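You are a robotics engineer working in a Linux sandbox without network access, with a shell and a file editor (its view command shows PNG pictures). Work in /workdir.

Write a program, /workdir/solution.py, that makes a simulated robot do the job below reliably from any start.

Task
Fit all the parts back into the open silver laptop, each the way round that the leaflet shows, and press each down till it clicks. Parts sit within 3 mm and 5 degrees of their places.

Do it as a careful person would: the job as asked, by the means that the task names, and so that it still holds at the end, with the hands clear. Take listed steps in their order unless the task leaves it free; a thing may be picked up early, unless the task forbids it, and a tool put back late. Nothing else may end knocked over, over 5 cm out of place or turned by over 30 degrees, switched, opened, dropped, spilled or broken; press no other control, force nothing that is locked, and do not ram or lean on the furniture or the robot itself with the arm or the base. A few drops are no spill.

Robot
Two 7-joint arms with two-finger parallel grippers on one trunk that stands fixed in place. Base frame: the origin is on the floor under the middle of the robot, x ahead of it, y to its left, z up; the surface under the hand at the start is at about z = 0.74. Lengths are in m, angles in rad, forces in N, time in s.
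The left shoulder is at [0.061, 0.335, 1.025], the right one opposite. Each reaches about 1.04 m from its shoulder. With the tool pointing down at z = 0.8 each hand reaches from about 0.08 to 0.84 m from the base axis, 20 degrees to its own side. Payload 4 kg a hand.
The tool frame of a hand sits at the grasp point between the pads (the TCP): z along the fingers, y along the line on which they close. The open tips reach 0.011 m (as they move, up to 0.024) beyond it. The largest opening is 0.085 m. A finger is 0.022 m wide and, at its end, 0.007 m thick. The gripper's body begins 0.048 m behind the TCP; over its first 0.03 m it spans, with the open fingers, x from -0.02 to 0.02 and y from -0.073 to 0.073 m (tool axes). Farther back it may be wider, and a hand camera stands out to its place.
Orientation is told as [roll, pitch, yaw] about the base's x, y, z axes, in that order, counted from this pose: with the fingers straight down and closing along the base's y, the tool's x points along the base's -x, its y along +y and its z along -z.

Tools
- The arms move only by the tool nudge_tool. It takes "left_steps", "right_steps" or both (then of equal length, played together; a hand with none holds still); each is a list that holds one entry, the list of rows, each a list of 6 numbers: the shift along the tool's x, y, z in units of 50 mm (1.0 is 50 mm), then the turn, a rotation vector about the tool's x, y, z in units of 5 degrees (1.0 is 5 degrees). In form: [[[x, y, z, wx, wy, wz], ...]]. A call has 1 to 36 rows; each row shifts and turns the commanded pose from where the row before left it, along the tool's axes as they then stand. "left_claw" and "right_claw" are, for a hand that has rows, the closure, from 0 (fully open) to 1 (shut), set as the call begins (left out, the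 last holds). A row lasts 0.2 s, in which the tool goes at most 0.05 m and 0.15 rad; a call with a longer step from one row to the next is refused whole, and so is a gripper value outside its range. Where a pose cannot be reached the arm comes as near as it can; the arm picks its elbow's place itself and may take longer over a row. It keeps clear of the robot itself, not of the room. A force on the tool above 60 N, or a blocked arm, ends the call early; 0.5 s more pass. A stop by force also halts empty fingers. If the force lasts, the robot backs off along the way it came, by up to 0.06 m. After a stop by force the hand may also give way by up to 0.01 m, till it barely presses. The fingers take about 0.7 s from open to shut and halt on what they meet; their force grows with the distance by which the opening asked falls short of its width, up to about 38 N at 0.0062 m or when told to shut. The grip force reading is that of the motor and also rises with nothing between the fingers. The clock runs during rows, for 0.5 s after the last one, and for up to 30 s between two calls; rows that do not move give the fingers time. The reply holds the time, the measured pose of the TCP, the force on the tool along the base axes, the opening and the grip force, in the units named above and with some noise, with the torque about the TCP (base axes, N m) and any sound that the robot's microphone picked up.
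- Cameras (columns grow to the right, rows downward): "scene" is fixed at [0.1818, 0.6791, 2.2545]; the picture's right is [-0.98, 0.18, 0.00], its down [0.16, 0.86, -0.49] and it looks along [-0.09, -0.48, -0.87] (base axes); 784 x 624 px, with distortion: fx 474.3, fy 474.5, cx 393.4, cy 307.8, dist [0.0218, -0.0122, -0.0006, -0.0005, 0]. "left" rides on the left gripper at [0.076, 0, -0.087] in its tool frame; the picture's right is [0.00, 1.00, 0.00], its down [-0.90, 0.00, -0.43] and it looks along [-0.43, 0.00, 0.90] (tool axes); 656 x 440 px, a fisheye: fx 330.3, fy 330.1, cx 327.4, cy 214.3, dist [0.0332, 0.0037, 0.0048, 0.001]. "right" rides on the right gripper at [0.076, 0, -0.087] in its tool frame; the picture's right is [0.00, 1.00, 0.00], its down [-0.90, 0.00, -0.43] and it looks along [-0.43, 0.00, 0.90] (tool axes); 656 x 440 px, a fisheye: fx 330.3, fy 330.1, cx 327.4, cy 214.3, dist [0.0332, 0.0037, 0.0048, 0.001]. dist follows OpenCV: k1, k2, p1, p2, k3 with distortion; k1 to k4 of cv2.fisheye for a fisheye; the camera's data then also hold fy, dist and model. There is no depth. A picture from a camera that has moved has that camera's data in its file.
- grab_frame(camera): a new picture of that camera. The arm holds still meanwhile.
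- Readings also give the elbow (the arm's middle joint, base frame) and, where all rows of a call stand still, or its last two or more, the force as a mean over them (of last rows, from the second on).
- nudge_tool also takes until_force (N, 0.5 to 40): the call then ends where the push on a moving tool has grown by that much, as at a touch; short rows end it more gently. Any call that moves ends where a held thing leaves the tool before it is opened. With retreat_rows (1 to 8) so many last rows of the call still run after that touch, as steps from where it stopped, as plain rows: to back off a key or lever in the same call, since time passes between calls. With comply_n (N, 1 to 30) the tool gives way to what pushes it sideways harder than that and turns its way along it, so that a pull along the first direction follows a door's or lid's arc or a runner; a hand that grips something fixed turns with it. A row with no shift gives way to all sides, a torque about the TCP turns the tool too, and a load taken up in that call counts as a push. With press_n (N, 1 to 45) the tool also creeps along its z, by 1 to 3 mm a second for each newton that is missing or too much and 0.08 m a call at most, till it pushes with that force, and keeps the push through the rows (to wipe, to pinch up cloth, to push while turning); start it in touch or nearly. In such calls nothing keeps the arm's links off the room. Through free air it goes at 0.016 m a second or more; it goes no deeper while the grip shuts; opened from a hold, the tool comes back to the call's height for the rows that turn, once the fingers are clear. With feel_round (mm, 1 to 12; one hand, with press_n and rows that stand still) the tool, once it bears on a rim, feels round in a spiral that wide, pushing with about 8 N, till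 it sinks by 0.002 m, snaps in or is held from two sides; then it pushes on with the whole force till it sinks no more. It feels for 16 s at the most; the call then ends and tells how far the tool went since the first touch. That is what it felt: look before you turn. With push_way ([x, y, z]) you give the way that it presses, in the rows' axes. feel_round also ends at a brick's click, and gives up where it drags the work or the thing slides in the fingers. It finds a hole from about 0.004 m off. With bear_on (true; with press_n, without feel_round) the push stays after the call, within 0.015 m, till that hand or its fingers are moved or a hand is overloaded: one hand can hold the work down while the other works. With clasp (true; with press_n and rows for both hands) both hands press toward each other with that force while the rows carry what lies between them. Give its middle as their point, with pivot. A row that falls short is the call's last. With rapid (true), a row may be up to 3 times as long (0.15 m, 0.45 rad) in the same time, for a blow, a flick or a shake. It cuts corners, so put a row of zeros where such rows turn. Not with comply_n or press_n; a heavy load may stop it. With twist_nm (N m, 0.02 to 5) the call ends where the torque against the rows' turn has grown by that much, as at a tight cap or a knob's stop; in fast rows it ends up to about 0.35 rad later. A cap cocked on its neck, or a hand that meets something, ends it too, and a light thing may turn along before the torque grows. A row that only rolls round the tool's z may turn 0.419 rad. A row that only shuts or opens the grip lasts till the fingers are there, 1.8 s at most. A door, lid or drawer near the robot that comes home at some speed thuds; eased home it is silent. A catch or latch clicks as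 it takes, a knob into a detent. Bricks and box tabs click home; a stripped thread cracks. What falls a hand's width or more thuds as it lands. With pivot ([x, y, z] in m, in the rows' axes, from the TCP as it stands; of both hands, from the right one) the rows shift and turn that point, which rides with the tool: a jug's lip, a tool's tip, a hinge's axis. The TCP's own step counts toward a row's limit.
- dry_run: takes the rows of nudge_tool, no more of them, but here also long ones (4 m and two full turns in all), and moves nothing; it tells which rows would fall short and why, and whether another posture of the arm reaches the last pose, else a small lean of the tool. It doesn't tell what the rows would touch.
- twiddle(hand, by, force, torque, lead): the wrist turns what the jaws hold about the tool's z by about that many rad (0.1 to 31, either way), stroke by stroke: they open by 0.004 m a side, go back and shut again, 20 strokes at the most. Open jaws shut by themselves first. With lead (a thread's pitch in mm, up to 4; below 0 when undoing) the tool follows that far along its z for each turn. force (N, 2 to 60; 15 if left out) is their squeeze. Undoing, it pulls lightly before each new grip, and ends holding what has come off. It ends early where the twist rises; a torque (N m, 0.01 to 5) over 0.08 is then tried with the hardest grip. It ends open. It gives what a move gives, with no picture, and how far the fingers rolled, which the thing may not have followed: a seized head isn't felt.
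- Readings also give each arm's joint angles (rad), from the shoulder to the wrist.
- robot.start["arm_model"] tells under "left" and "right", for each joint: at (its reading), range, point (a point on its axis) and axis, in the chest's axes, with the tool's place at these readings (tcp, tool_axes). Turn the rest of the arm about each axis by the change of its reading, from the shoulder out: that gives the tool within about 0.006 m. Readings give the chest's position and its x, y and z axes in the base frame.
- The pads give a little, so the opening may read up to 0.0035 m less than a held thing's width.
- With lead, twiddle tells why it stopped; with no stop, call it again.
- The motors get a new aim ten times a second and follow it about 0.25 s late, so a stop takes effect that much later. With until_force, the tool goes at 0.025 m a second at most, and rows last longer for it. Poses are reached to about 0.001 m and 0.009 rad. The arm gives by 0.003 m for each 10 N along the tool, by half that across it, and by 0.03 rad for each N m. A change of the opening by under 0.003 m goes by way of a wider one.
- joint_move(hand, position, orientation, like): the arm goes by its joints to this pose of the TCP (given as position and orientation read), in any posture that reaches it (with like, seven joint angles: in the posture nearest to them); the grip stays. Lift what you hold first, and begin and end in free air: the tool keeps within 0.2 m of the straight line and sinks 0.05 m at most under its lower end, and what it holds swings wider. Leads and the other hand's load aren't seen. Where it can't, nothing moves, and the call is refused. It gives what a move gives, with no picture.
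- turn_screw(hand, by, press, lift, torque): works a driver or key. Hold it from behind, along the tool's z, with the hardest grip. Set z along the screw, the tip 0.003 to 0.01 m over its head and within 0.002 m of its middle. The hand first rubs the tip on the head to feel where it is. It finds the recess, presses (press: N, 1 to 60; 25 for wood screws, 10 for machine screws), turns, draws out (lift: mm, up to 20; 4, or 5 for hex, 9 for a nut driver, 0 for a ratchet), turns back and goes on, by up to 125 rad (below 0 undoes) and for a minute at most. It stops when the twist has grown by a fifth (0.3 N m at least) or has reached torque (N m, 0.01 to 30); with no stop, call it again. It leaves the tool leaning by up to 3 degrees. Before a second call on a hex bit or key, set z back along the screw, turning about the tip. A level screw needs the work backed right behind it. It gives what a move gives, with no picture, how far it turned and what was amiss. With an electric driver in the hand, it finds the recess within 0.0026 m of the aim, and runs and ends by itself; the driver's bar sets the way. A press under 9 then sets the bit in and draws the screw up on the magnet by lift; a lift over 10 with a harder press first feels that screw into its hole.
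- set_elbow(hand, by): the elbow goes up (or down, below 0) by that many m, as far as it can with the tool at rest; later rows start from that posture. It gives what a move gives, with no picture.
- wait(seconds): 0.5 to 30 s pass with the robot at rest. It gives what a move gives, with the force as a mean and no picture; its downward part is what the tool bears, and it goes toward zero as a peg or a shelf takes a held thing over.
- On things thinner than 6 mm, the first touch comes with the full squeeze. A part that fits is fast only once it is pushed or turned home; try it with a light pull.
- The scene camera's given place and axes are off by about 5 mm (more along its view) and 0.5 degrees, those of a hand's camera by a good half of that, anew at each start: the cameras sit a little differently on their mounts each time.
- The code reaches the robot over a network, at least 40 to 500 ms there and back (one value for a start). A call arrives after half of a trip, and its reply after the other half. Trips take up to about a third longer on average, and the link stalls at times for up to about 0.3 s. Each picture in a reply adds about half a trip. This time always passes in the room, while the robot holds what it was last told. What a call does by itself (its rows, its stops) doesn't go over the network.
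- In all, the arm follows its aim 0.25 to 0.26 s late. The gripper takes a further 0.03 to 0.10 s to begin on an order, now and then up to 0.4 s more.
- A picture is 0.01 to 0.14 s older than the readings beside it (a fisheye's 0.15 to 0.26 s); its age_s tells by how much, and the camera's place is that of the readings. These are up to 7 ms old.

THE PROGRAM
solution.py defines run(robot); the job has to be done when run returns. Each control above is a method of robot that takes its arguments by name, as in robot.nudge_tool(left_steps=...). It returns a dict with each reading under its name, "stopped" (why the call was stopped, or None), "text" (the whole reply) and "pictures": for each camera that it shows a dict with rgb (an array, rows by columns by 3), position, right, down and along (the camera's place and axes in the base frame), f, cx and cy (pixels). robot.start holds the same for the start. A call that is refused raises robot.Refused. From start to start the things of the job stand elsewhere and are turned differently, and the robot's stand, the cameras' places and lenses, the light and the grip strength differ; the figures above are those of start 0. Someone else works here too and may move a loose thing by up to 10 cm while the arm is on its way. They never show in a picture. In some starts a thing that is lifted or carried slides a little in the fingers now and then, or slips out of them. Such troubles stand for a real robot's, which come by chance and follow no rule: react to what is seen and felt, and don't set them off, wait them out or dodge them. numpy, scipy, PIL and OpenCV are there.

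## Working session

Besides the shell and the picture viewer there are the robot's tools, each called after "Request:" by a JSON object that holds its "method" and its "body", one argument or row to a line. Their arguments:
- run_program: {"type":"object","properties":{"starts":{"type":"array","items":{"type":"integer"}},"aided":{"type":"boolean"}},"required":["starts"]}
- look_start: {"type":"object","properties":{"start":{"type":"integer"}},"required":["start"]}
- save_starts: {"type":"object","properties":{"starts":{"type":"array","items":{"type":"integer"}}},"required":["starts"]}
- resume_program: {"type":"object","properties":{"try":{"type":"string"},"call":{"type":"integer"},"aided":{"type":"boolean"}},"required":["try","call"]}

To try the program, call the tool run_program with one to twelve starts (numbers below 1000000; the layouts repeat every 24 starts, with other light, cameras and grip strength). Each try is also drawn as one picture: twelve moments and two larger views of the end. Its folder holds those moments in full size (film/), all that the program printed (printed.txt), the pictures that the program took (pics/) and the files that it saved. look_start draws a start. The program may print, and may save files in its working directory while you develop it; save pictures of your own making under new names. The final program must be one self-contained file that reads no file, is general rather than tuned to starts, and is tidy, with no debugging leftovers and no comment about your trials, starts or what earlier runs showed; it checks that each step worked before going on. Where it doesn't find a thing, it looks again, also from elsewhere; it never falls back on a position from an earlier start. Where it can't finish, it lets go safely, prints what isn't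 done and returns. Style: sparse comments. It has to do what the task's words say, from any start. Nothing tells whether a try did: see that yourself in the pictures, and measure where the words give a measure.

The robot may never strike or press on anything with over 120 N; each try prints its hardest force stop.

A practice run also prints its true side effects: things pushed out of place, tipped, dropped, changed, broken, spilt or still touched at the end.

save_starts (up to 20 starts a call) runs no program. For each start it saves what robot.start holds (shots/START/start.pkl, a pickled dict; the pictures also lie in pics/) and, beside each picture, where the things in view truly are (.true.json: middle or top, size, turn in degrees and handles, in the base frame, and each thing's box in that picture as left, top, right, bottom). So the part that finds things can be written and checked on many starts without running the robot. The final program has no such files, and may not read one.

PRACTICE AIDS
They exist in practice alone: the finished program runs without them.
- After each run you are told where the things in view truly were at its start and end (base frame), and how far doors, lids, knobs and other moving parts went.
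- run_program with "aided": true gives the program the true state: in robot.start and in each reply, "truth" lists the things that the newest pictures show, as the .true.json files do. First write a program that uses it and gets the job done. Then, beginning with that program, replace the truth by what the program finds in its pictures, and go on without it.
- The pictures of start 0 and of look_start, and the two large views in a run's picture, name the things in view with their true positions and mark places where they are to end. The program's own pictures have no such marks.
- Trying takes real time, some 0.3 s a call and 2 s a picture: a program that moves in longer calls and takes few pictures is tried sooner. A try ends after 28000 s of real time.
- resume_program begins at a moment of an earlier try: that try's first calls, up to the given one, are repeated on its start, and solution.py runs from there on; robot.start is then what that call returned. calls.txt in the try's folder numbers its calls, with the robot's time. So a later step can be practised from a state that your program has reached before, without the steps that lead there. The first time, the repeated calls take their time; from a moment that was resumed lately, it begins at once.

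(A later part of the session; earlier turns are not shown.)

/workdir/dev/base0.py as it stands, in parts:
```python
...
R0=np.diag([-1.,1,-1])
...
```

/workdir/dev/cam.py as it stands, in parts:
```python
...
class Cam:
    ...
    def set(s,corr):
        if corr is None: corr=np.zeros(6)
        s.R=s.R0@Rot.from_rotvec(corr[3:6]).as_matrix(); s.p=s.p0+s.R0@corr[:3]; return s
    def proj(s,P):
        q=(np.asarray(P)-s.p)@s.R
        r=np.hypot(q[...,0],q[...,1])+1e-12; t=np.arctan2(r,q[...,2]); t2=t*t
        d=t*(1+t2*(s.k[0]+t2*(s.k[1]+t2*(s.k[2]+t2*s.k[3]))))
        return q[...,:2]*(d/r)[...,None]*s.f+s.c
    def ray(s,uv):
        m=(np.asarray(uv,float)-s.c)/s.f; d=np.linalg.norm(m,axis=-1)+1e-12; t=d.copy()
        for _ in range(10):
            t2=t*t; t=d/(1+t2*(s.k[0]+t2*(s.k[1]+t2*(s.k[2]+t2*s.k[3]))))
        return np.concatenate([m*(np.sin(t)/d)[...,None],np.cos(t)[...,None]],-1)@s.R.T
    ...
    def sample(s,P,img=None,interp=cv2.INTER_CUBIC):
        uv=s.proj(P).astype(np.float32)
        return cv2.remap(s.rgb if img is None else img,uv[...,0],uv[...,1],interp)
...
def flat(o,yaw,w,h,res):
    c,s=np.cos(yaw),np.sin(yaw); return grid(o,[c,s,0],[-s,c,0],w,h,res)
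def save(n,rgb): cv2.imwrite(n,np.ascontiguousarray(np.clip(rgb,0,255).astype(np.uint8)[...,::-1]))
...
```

View /workdir/pics/a.png

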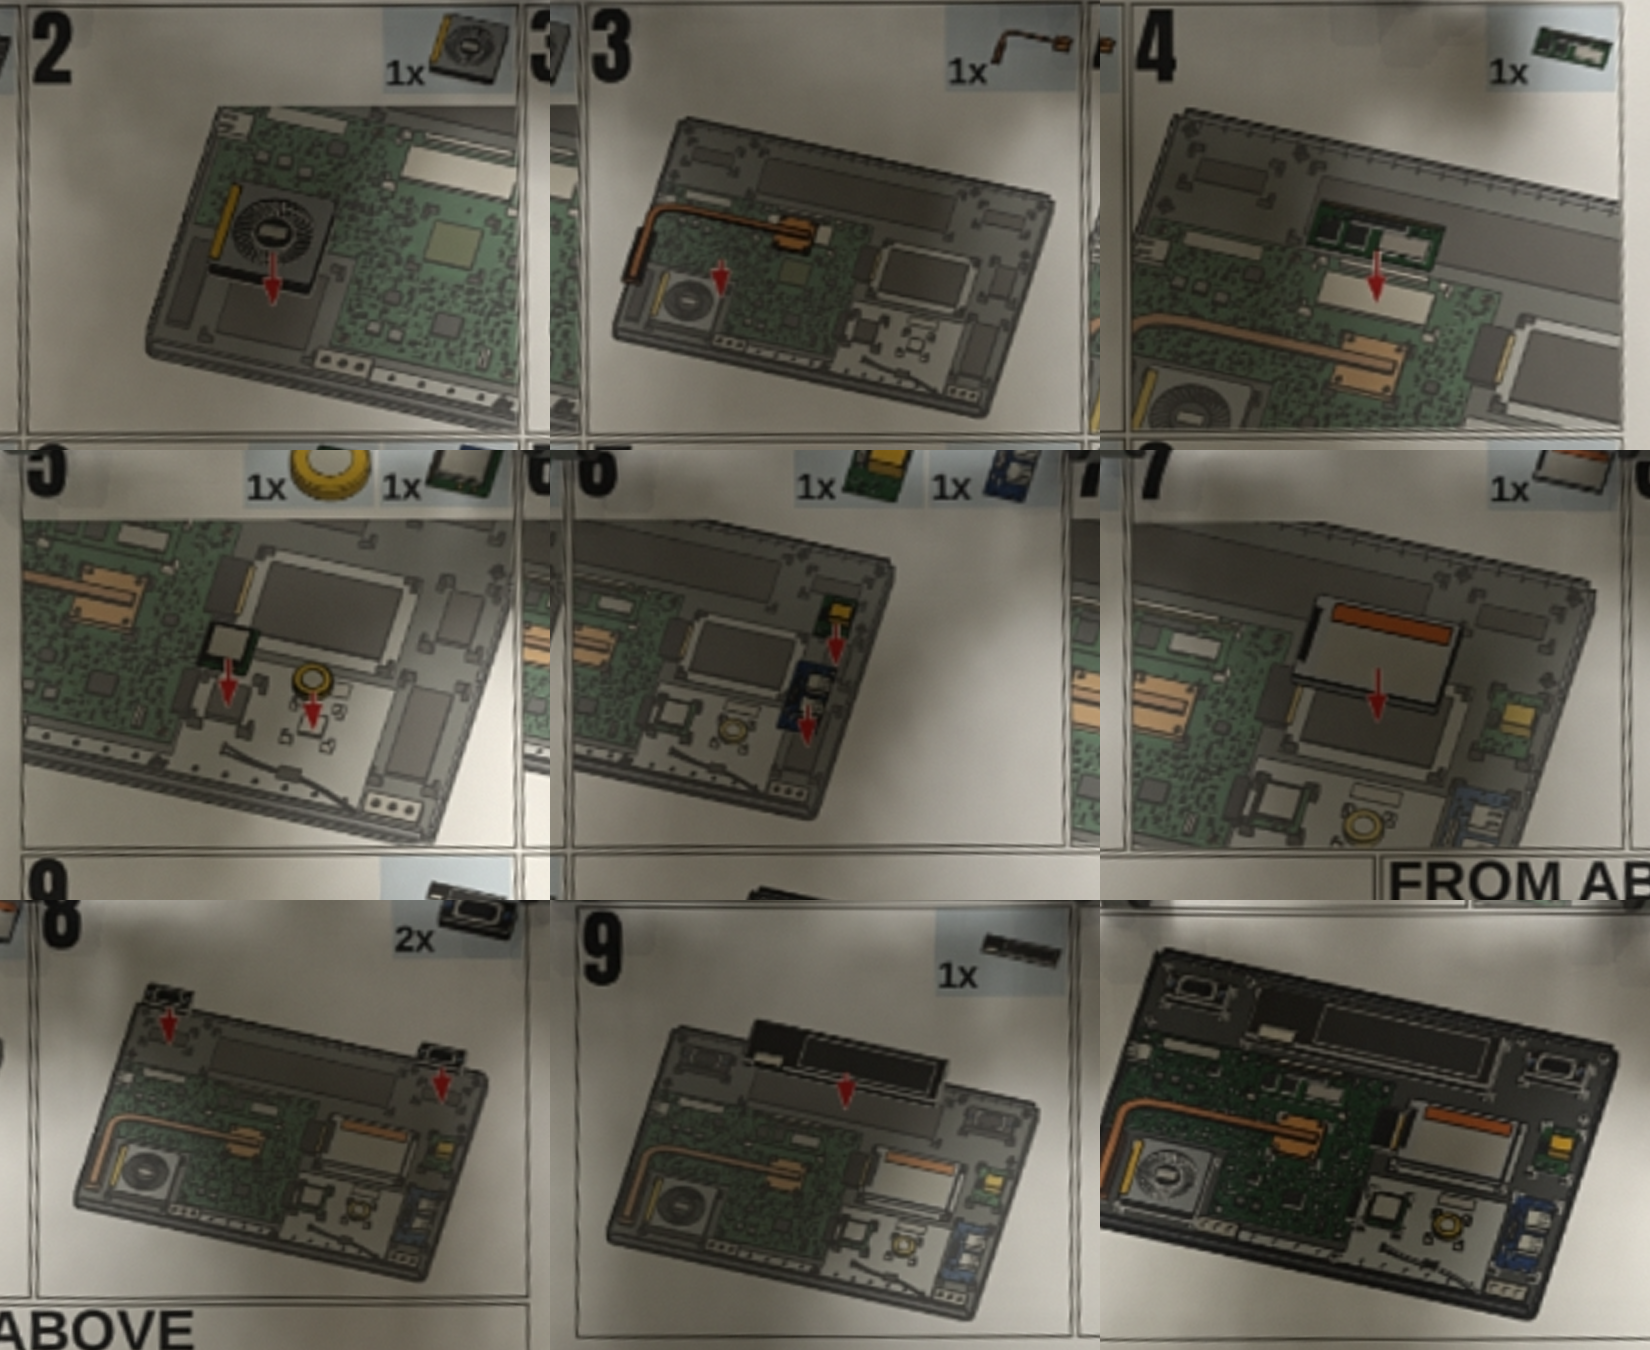

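View /workdir/pics/b.png

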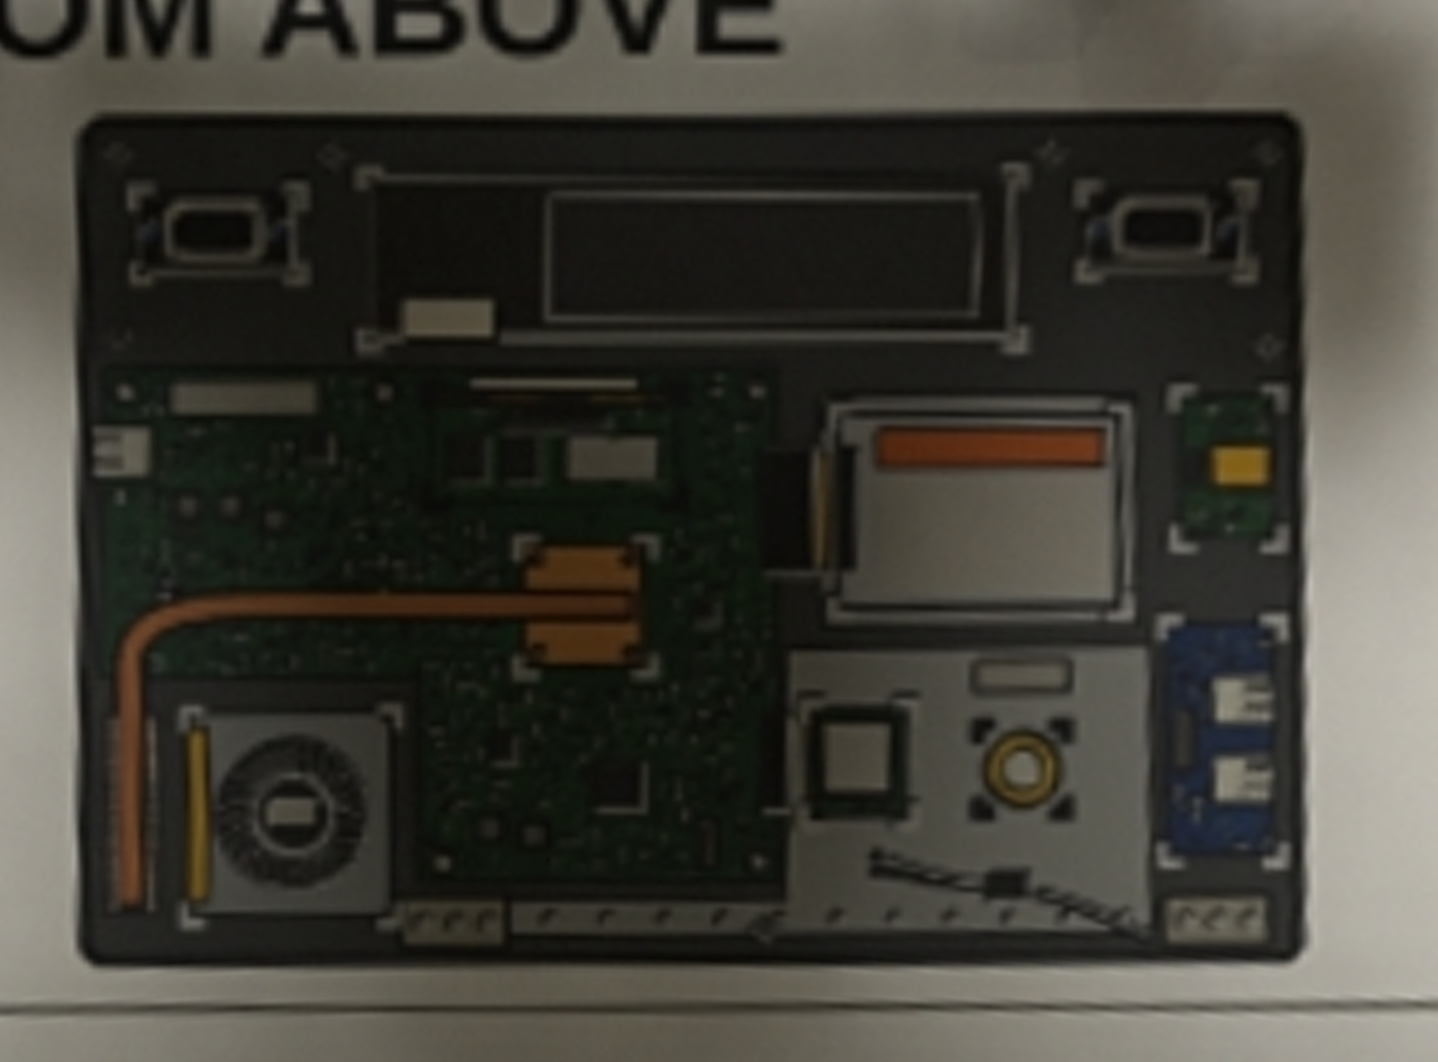

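```bash
cd /workdir; cat > dev/ba.py <<'E'
from cam import *
from scipy.optimize import least_squares
def freemask():
    m=np.full((440,656),255,np.uint8)
    cv2.fillPoly(m,[np.array([[0,440],[0,380],[90,315],[185,245],[240,245],[240,380],[415,380],[415,245],[480,245],[570,315],[656,380],[656,440]])],0)
    m[:4]=0;m[:,:4]=0;m[:,-4:]=0
    return m
FM=freemask()
def tracks(cams,G,n=400,half=10,search=25,thr=0.8):
    O=[];M=[]
    for c in cams:
        g=cv2.cvtColor(c.sample(G),cv2.COLOR_RGB2GRAY).astype(np.float32)
        O.append(cv2.GaussianBlur(g,(0,0),0.8)-cv2.GaussianBlur(g,(0,0),6)); M.append(cv2.erode(c.sample(G,FM,cv2.INTER_NEAREST),np.ones((25,25),np.uint8)))
    obs=[];k=0; done=np.full(O[0].shape,255,np.uint8); b=half+search+1
    done[:b]=0;done[-b:]=0;done[:,:b]=0;done[:,-b:]=0
    for r in range(len(cams)):
        pts=cv2.goodFeaturesToTrack(O[r],n,0.05,12,mask=M[r]&done,blockSize=7)
        done&=~M[r]
        if pts is None: continue
        for x,y in pts[:,0].astype(int):
            T=O[r][y-half:y+half+1,x-half:x+half+1]; o=[]
            if T.std()<4: continue
            for j,c in enumerate(cams):
                if not M[j][y,x]: continue
                R=cv2.matchTemplate(O[j][y-half-search:y+half+search+1,x-half-search:x+half+search+1],T,cv2.TM_CCOEFF_NORMED)
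                _,v,_,(u,w)=cv2.minMaxLoc(R)
                if v<thr or not(0<u<2*search and 0<w<2*search): continue
                du=0.5*(R[w,u-1]-R[w,u+1])/(R[w,u-1]+R[w,u+1]-2*v); dw=0.5*(R[w-1,u]-R[w+1,u])/(R[w-1,u]+R[w+1,u]-2*v)
                P=G[y,x]+(G[0,1]-G[0,0])*(u+du-search)+(G[1,0]-G[0,0])*(w+dw-search)
                o.append((k,j,*c.proj(P)))
            if len(o)>=3: obs+=o;k+=1
    return np.array(obs)
def solve(cams,obs,x0=None,zprior=None,pervw=False):
    k=obs[:,0].astype(int);j=obs[:,1].astype(int);uv=obs[:,2:];N=k.max()+1
    w=np.ones(len(k))
    def model(x):
        D=np.zeros((len(k),3));C=D.copy()
        for i,c in enumerate(cams):
            c.set(x[:6]+(x[6+6*i:12+6*i] if pervw else 0)); D[j==i]=c.ray(uv[j==i]);C[j==i]=c.p
        A=(np.eye(3)-D[:,:,None]*D[:,None])*w[:,None,None]**2
        AA=np.zeros((N,3,3));bb=np.zeros((N,3));np.add.at(AA,k,A);np.add.at(bb,k,(A@C[...,None])[...,0])
        P=np.linalg.solve(AA,bb[...,None])[...,0]
        e=np.zeros_like(uv)
        for i,c in enumerate(cams): e[j==i]=c.proj(P[k[j==i]])-uv[j==i]
        return P,e
    sig=np.array([.003]*3+[.005]*3)
    if pervw: sig=np.r_[sig,np.tile([.0001]*3+[.0003]*3,len(cams))]
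    def f(x):
        P,e=model(x); return np.r_[(e*w[:,None]).ravel()/0.3,x/sig,[] if zprior is None else (np.median(P[:,2])-zprior)/1e-5]
    x=np.zeros(len(sig))
    if x0 is not None: x[:6]=x0[:6]
    for it in range(4):
        x=least_squares(f,x,x_scale=sig,max_nfev=4).x
        P,e=model(x); w=1/np.sqrt(1+(np.linalg.norm(e,axis=1)/0.5)**2)
    return x,P,e,j
E
cat > t.py <<'E'
import sys; sys.path.insert(0,'dev')
from ba import *
np.set_printoptions(precision=2,suppress=True,linewidth=150)
S=pickle.load(open('runs/004_start20/shots.pkl','rb'))
G=flat([0.503,0.036,0.746],np.radians(-83),0.37,0.27,0.0005)
out={}
for h,ids in(('left',range(12,31)),('left5',range(12,17)),('right',range(55,60))):
    cams=[Cam(S[i]['pic']) for i in ids]
    x=None
    for it in range(2):
        obs=tracks(cams,G); x,P,e,j=solve(cams,obs,x)
        print(h,len(obs),x[:3]*1e3,np.degrees(x[3:6]),np.median(np.linalg.norm(e,axis=1)),np.percentile(P[:,2],[10,25,50,75,90])*1e3)
    print(np.array([np.median(e[j==i],axis=0) for i in range(len(cams))]).T)
    out[h]=x
pickle.dump(out,open('dev/cal20.pkl','wb'))
for i in range(12,22):
    p,R=S[i]['pose']; c=Cam(S[i]['pic']); print(R.T@(c.p-p)*1e3,np.degrees(Rot.from_matrix(R.T@c.R).as_rotvec()))
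E
time python3 t.py
```

```text
left 2589 [-0.41 -5.48  8.95] [-0.13  0.1   0.05] 0.2880697275936534 [735.15 736.15 738.26 738.6  739.86]
left 2371 [-0.4  -5.19  8.4 ] [-0.12  0.1   0.05] 0.2955108721928283 [735.71 736.74 738.88 739.26 740.9 ]
[[-0.01  0.1   0.31  0.15  0.01 -0.01  0.03  0.01  0.13 -0.04 -0.16 -0.33 -0.28 -0.18 -0.24  0.03 -0.07  0.28  0.01]
 [ 0.16 -0.23  0.03 -0.11  0.02  0.04 -0.33  0.06  0.17 -0.2  -0.27  0.03 -0.09  0.07  0.52 -0.1  -0.1  -0.27  0.14]]
left5 875 [-0.23 -0.23 -8.87] [-0.1   0.07  0.04] 0.17420190225218532 [736.82 738.78 740.14 740.66 741.93]
left5 902 [-0.26 -0.07 -9.09] [-0.09  0.08  0.03] 0.1807132421621267 [737.11 739.34 740.5  741.1  742.44]
[[ 0.   -0.02  0.14 -0.03 -0.12]
 [ 0.11 -0.07  0.09 -0.09 -0.07]]
right 542 [ 0.48 -0.7  11.49] [ 0.1   0.3  -0.22] 0.16024053166018132 [746.2  747.17 749.06 749.8  751.52]
right 518 [ 0.51 -0.39 10.97] [ 0.11  0.28 -0.2 ] 0.15001399324711562 [746.68 747.76 749.58 750.36 752.26]
[[ 0.06 -0.12  0.05  0.04 -0.07]
 [ 0.03  0.03 -0.03  0.07 -0.09]]
[ 76.13  -0.4  -86.92] [-19.96 -19.99  88.39]
[ 76.38  -0.58 -86.9 ] [-20.02 -19.95  88.42]
[ 76.73   0.07 -87.  ] [-20.03 -20.05  88.44]
[ 76.39   0.08 -86.9 ] [-20.05 -20.05  88.4 ]
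[ 75.98  -0.   -86.75] [-19.96 -20.05  88.45]
[ 76.44   0.56 -86.87] [-20.02 -20.04  88.41]
[ 76.42   0.26 -87.21] [-20.03 -20.02  88.36]
[ 76.43   0.16 -87.01] [-20.01 -19.99  88.37]
[ 76.63   0.27 -87.01] [-19.96 -20.04  88.34]
[ 76.6    0.45 -86.93] [-20.05 -20.06  88.43]
real	0m6.275s
user	0m6.690s
sys	0m0.813s
```

```bash
cd /workdir; cat >> dev/ba.py <<'E'
def sweep(cams,o,yaw,w,h,res,zs,sig=3,power=6):
    best=None; costs=[]; cols=[]
    hp=[]
    for c in cams:
        g=np.log(c.rgb.astype(np.float32)+15); hp.append(cv2.GaussianBlur(g,(0,0),0.7)-cv2.GaussianBlur(g,(0,0),3))
    for z in zs:
        G=flat([o[0],o[1],z],yaw,w,h,res); sw=0;s1=0;s2=0;cw=0;cc=0
        for c,q in zip(cams,hp):
            uv=c.proj(G).astype(np.float32)
            rm=lambda im,i=cv2.INTER_LINEAR: cv2.remap(im,uv[...,0],uv[...,1],i)
            d=np.linalg.norm(G-c.p,axis=-1).astype(np.float32)
            m=rm(FM,cv2.INTER_NEAREST)/np.float32(255); wt=(m*(0.13/d)**3)[...,None]+1e-9
            v=rm(q); sw=sw+wt;s1=s1+wt*v;s2=s2+wt*v*v
            wt=(m*(0.13/d)**power)[...,None]+1e-12; cw=cw+wt; cc=cc+wt*rm(c.rgb,cv2.INTER_CUBIC)
        var=cv2.GaussianBlur((s2/sw-(s1/sw)**2).sum(-1),(0,0),sig); en=cv2.GaussianBlur((s2/sw).sum(-1),(0,0),sig)
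        costs.append((var+2e-4)/(en+2e-4)); cols.append((cc/cw).astype(np.uint8))
    return np.array(costs),np.array(cols)
def ruler(im,w,h,res,step=10):
    im=np.ascontiguousarray(im.astype(np.uint8)); H,W=im.shape[:2]
    for v in range(-300,301,step):
        x=int(round((v/1e3+w/2)/res-0.5)); y=int(round((h/2-v/1e3)/res-0.5))
        if 0<=x<W: cv2.line(im,(x,0),(x,8),(255,255,0),1); cv2.putText(im,str(v),(x-10,20),0,0.35,(255,255,0),1)
        if 0<=y<H: cv2.line(im,(0,y),(8,y),(255,255,0),1); cv2.putText(im,str(v),(9,y+4),0,0.35,(255,255,0),1)
        for u in range(-300,301,step):
            y=int(round((h/2-u/1e3)/res-0.5))
            if 0<=x<W and 0<=y<H: im[y,x]=(255,0,0)
    return im
E
cat > t.py <<'E'
import sys; sys.path.insert(0,'dev')
from ba import *
np.set_printoptions(precision=2,suppress=True,linewidth=150)
S=pickle.load(open('runs/004_start20/shots.pkl','rb'))
G=flat([0.503,0.036,0.746],np.radians(-83),0.37,0.27,0.0005)
out={}
for h,ids in(('left',range(12,31)),('left5',range(12,17)),('right',range(55,60))):
    cams=[Cam(S[i]['pic']) for i in ids]
    x=None
    for it in range(2):
        obs=tracks(cams,G); x,P,e,j=solve(cams,obs,x,0.746)
        print(h,len(obs),x[:3]*1e3,np.degrees(x[3:6]),np.median(np.linalg.norm(e,axis=1)),np.percentile(P[:,2],[10,25,50,75,90])*1e3)
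    out[h]=x
    print(np.histogram(P[:,2]*1e3-740,np.arange(0,12,0.25))[0])
pickle.dump(out,open('dev/cal20.pkl','wb'))
cams=[Cam(S[i]['pic'],out['left']) for i in range(12,31)]
zs=np.arange(0.738,0.762,0.0005)
C,I=sweep(cams,[0.503,0.036],np.radians(-83),0.36,0.25,0.0004,zs,sig=2.5,power=8)
np.savez('dev/lap_sweep.npz',C=C.astype(np.float16),I=I,zs=zs)
k=C.argmin(0); d=cv2.applyColorMap((k*255//len(zs)).astype(np.uint8),cv2.COLORMAP_JET)[...,::-1]*(C.min(0)<0.6)[...,None]
d[-12:,:len(zs)*10]=cv2.applyColorMap((np.arange(len(zs)*10)//20*2*255//len(zs)).astype(np.uint8)[None],cv2.COLORMAP_JET)[...,::-1]
save('pics/a.png',cv2.resize(d,None,fx=1.5,fy=1.5))
E
time python3 t.py
```

```text
left 2589 [-0.42 -2.11  1.98] [-0.11  0.1   0.05] 0.2931865994431387 [742.85 743.87 746.   746.34 747.57]
left 2532 [-0.4  -2.1   1.97] [-0.11  0.1   0.05] 0.2844825744797883 [742.85 743.85 746.   746.28 747.62]
[ 0  0  0  0  0  0  2  0  1  8 14 19 20 13  9 11  3  2  3  2  3  7 13 52 82 29 15  6  5  5  5  6  3  3  0  3  2  3  1  0  1  5  2  2  2  2  0]
left5 875 [-0.21  1.1  -9.83] [-0.1   0.07  0.04] 0.17497117241812915 [742.75 744.66 746.   746.48 747.74]
left5 901 [-0.24  1.1  -9.78] [-0.1   0.07  0.05] 0.17485770721688304 [742.64 744.8  746.   746.47 747.73]
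[ 0  0  0  0  1  2  2  4  2  7  9  4  7  0  4  3  2  4  8  4  3  9 21 22 38 25 11  8  6  3  3  3  1  1  1  1  4  2  2  0  3  3  0  0  1  1  0]
right 542 [ 0.49 -1.55 12.69] [ 0.1   0.3  -0.22] 0.16147057293486805 [743.16 744.1  746.   746.82 748.51]
right 515 [ 0.53 -1.47 12.59] [ 0.11  0.28 -0.21] 0.1526597826756035 [743.   744.14 746.   746.71 748.75]
[ 0  0  0  0  0  0  0  0  2  6  1  5  2  4  5  6  6  4  2  2  4  3  4 14 14 11 11  4  2  2  1  4  4  1  3  2  1  0  2  5  0  0  1  0  2  0  0]
real	1m3.389s
user	1m3.487s
sys	0m6.697s
```

View /workdir/pics/a.png

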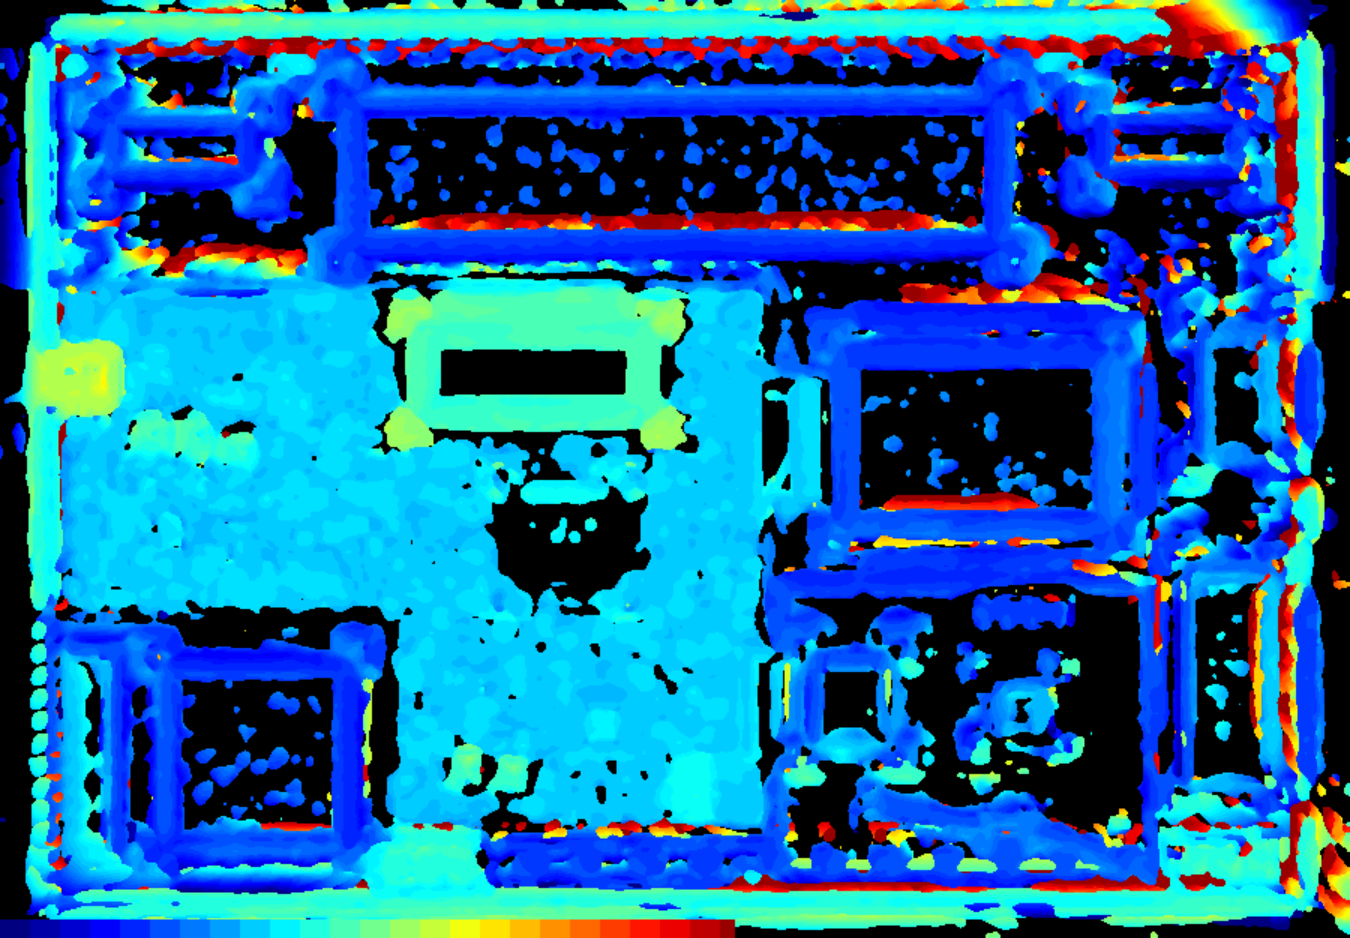

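```bash
cd /workdir; python3 - <<'E'
import re
s=open('dev/cam.py').read()
s=s.replace("""        s.R=s.R0@""","""        if len(corr)>6:
            pic=s.pic; s.f=np.array([pic['f'],pic['fy']])*(1+corr[6]+np.array([corr[10],-corr[10]])); s.c=np.array([pic['cx'],pic['cy']])+corr[7:9]; s.k=np.array(pic['dist'])[:4]+[corr[9],0,0,0]
        s.R=s.R0@""")
open('dev/cam.py','w').write(s)
s=open('dev/ba.py').read()
s=s.replace("c.set(x[:6]+(x[6+6*i:12+6*i] if pervw else 0))","c.set(x[:11]+(np.r_[x[11+6*i:17+6*i],0,0,0,0,0] if pervw else 0))")
s=s.replace("sig=np.array([.003]*3+[.005]*3)","sig=np.array([.003]*3+[.005]*3+[.01,3,3,.01,.002])").replace("x[:6]=x0[:6]","x[:11]=x0[:11]")
open('dev/ba.py','w').write(s)
E
cat > t.py <<'E'
import sys; sys.path.insert(0,'dev')
from ba import *
np.set_printoptions(precision=2,suppress=True,linewidth=150)
S=pickle.load(open('runs/004_start20/shots.pkl','rb'))
S3=pickle.load(open('runs/003_start20/shots.pkl','rb'))
G=flat([0.503,0.036,0.753],np.radians(-83),0.37,0.27,0.0005)
out={}
for h,sh,zp in(('left',S[12:31],0.753),('leftall',S[12:31]+S3[7:],None),('right',S[55:60],0.753)):
    cams=[Cam(s['pic']) for s in sh]
    x=None
    for it in range(2):
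        obs=tracks(cams,G); x,P,e,j=solve(cams,obs,x,zp)
    print(h,len(obs),x[:3]*1e3,np.degrees(x[3:6]),x[6]*100,x[7:9],x[9:11]*100,np.median(np.linalg.norm(e,axis=1)),np.percentile(P[:,2],[10,25,50,75,90])*1e3)
    out[h]=x
    print(np.array([np.median(e[j==i],axis=0) for i in range(len(cams))]).T)
pickle.dump(out,open('dev/cal20.pkl','wb'))
for s in range(4):
    p=pickle.load(open(f'shots/{s}/start.pkl','rb'))['pictures']['scene']; print(p['f'],p['cx'],p['dist'])
E
time python3 t.py
```

```text
left 2547 [-0.6  0.9 -4.2] [-0.01 -0.29  0.03] -0.037525826226538835 [-2.54 -0.57] [-0.09  0.03] 0.26624781007436416 [749.81 750.87 753.   753.29 754.66]
[[ 0.    0.11  0.35  0.19  0.02 -0.08 -0.    0.05  0.18  0.01 -0.2  -0.26 -0.21 -0.12 -0.14  0.04 -0.06  0.16 -0.07]
 [ 0.09 -0.23 -0.01 -0.07  0.05 -0.01 -0.21  0.07  0.13 -0.06 -0.35  0.05 -0.05  0.06  0.63 -0.05  0.03 -0.12  0.18]]
leftall 3739 [-0.64  1.11 -4.98] [-0.11 -0.12  0.02] -0.05325604050240592 [-1.73 -0.36] [-0.19  0.03] 0.3682531258633837 [750.64 751.81 753.78 754.11 755.17]
[[-0.07  0.09  0.36  0.17 -0.02 -0.11 -0.25 -0.    0.37  0.23 -0.   -0.15 -0.21 -0.32 -0.29  0.09  0.05  0.5  -0.1   0.33  0.28 -1.18  0.22 -0.01
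  -0.04  0.73]
 [ 0.06 -0.38 -0.03 -0.1   0.02 -0.08 -0.34  0.01  0.01 -0.49 -0.35  0.09  0.04  0.3   0.88  0.13  0.14  0.04  0.07  1.21 -0.18 -1.75 -1.61 -0.07
   0.26 -0.65]]
right 519 [ 0.27 -2.09  8.76] [-0.02  0.07 -0.29] 2.630767008796058 [-1.73 -2.29] [-0.84 -0.12] 0.1346357664906192 [750.94 752.15 752.99 753.96 755.36]
[[ 0.03 -0.09  0.06  0.02 -0.03]
 [ 0.01  0.02 -0.01  0.07 -0.07]]
474.3 393.4 [ 0.02 -0.01 -0.   -0.    0.  ]
423.0 393.4 [ 0.02 -0.01 -0.   -0.    0.  ]
417.9 393.4 [ 0.02 -0.01 -0.   -0.    0.  ]
518.4 393.4 [ 0.02 -0.01 -0.   -0.    0.  ]
real	0m10.584s
user	0m13.285s
sys	0m1.266s
```

```bash
cd /workdir; sed -i 's/+\[.01,3,3,.01,.002\])/+[1e-5,1e-3,1e-3,1e-5,1e-5])/' dev/ba.py; cat > t.py <<'E'
import sys; sys.path.insert(0,'dev')
from ba import *
np.set_printoptions(precision=2,suppress=True,linewidth=150)
S=pickle.load(open('runs/004_start20/shots.pkl','rb'))
G=flat([0.503,0.036,0.753],np.radians(-83),0.37,0.27,0.0005)
out={}
for h,sh,zp,G in(('left',S[12:31],0.7538,G),('right',S[43:55],0.757,flat([0.567,-0.307,0.757],np.radians(-72),0.2,0.2,0.0005))):
    cams=[Cam(s['pic']) for s in sh]
    x=None
    for it in range(2):
        obs=tracks(cams,G); x,P,e,j=solve(cams,obs,x,zp,pervw=it==1)
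    print(h,len(obs),x[:3]*1e3,np.degrees(x[3:6]),np.median(np.linalg.norm(e,axis=1)),np.percentile(P[:,2],[10,25,50,75,90])*1e3)
    out[h]=x; print(x[11:].reshape(-1,6).std(0)*1e3)
    if h=='left': LC=cams
pickle.dump(out,open('dev/cal20.pkl','wb')); pickle.dump(LC,open('dev/lapcams.pkl','wb'))
C,I=sweep(LC,[0.503,0.036],np.radians(-83),0.35,0.245,0.0002,[0.7538],power=14)
save('pics/a.png',ruler(255*(I[0]/255)**0.75,0.35,0.245,0.0002))
E
time python3 t.py
```

```text
left 2545 [-0.28  1.24 -4.97] [-0.1   0.05  0.05] 0.156834553405929 [750.49 751.57 753.8  754.13 755.48]
[0.11 0.09 0.09 0.12 0.17 0.23]
right 294 [0.48 2.2  4.16] [ 0.13  0.21 -0.02] 0.21607510700043123 [754.4  755.89 757.   757.43 761.23]
[0.05 0.08 0.05 0.09 0.06 0.08]
real	0m19.203s
user	0m23.227s
sys	0m1.401s
```

View /workdir/pics/a.png

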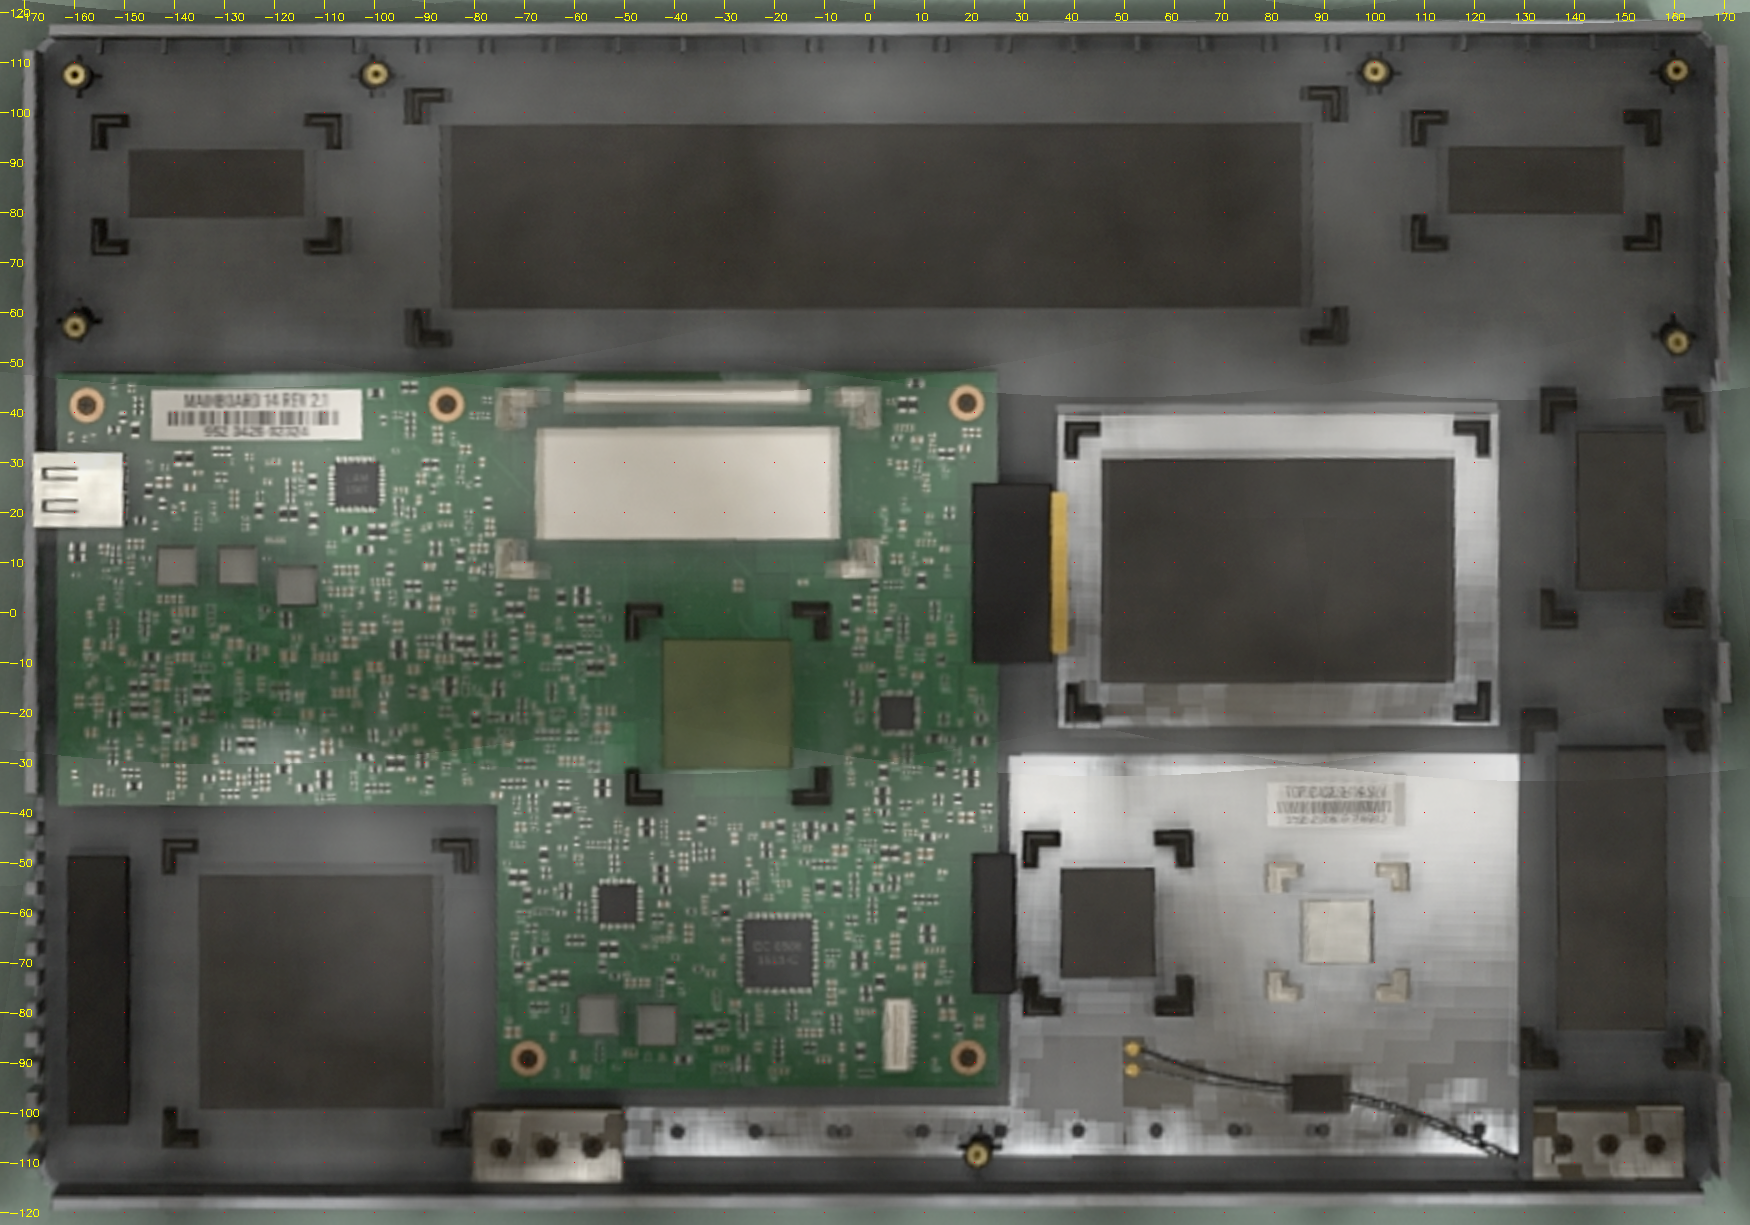

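```bash
cd /workdir; cat > t.py <<'E'
import sys; sys.path.insert(0,'dev')
from ba import *
S=pickle.load(open('runs/004_start20/shots.pkl','rb'))
cal=pickle.load(open('dev/cal20.pkl','rb'))
def cams(ids): return [Cam(S[i]['pic'],cal[S[i]['hand']][:6]) for i in ids]
rows=[]
for nm,o,yaw,ids in(('speaker',[0.439,0.291,0.7495],-39,(31,32,33)),('fan',[0.435,0.408,0.7505],-175,(34,35,36)),('ram',[0.52,-0.288,0.757],-72,(43,47,51)),('blue',[0.548,-0.363,0.757],-72,(44,48,52)),('chg',[0.627,-0.337,0.757],-72,(45,49,53)),('wifi',[0.596,-0.244,0.757],-72,(46,50,54)),('cell',[0.611,-0.289,0.759],-72,(46,50,54))):
    w=0.08 if nm in('fan','ram','blue') else 0.056
    rows+=[ruler(255*(c.sample(flat(o,np.radians(yaw),w,w,w/320))/255)**0.75,w,w,w/320) for c in cams(ids)]
rows+=[rows[0]*0]*3
save('pics/a.png',np.vstack([np.hstack(rows[i:i+6]) for i in range(0,24,6)]))
a=[ruler(255*(c.sample(flat([0.64,0.334,0.746],np.radians(-96),0.18,0.13,0.0002))/255)**0.75,0.18,0.13,0.0002) for c in cams((37,39))]
b=[ruler(255*(c.sample(flat([0.748,0.339,0.7505],np.radians(-94),0.198,0.066,0.00022))/255)**0.75,0.198,0.066,0.00022) for c in cams((40,42))]
c=[cv2.resize(S[i]['pic']['rgb'][::-1,::-1],(900,604)) for i in(60,61)]
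save('pics/b.png',np.vstack([np.hstack(a),np.hstack(b),np.hstack(c)]))
E
time python3 t.py
```

```text
real	0m0.822s
user	0m0.869s
sys	0m0.192s
```

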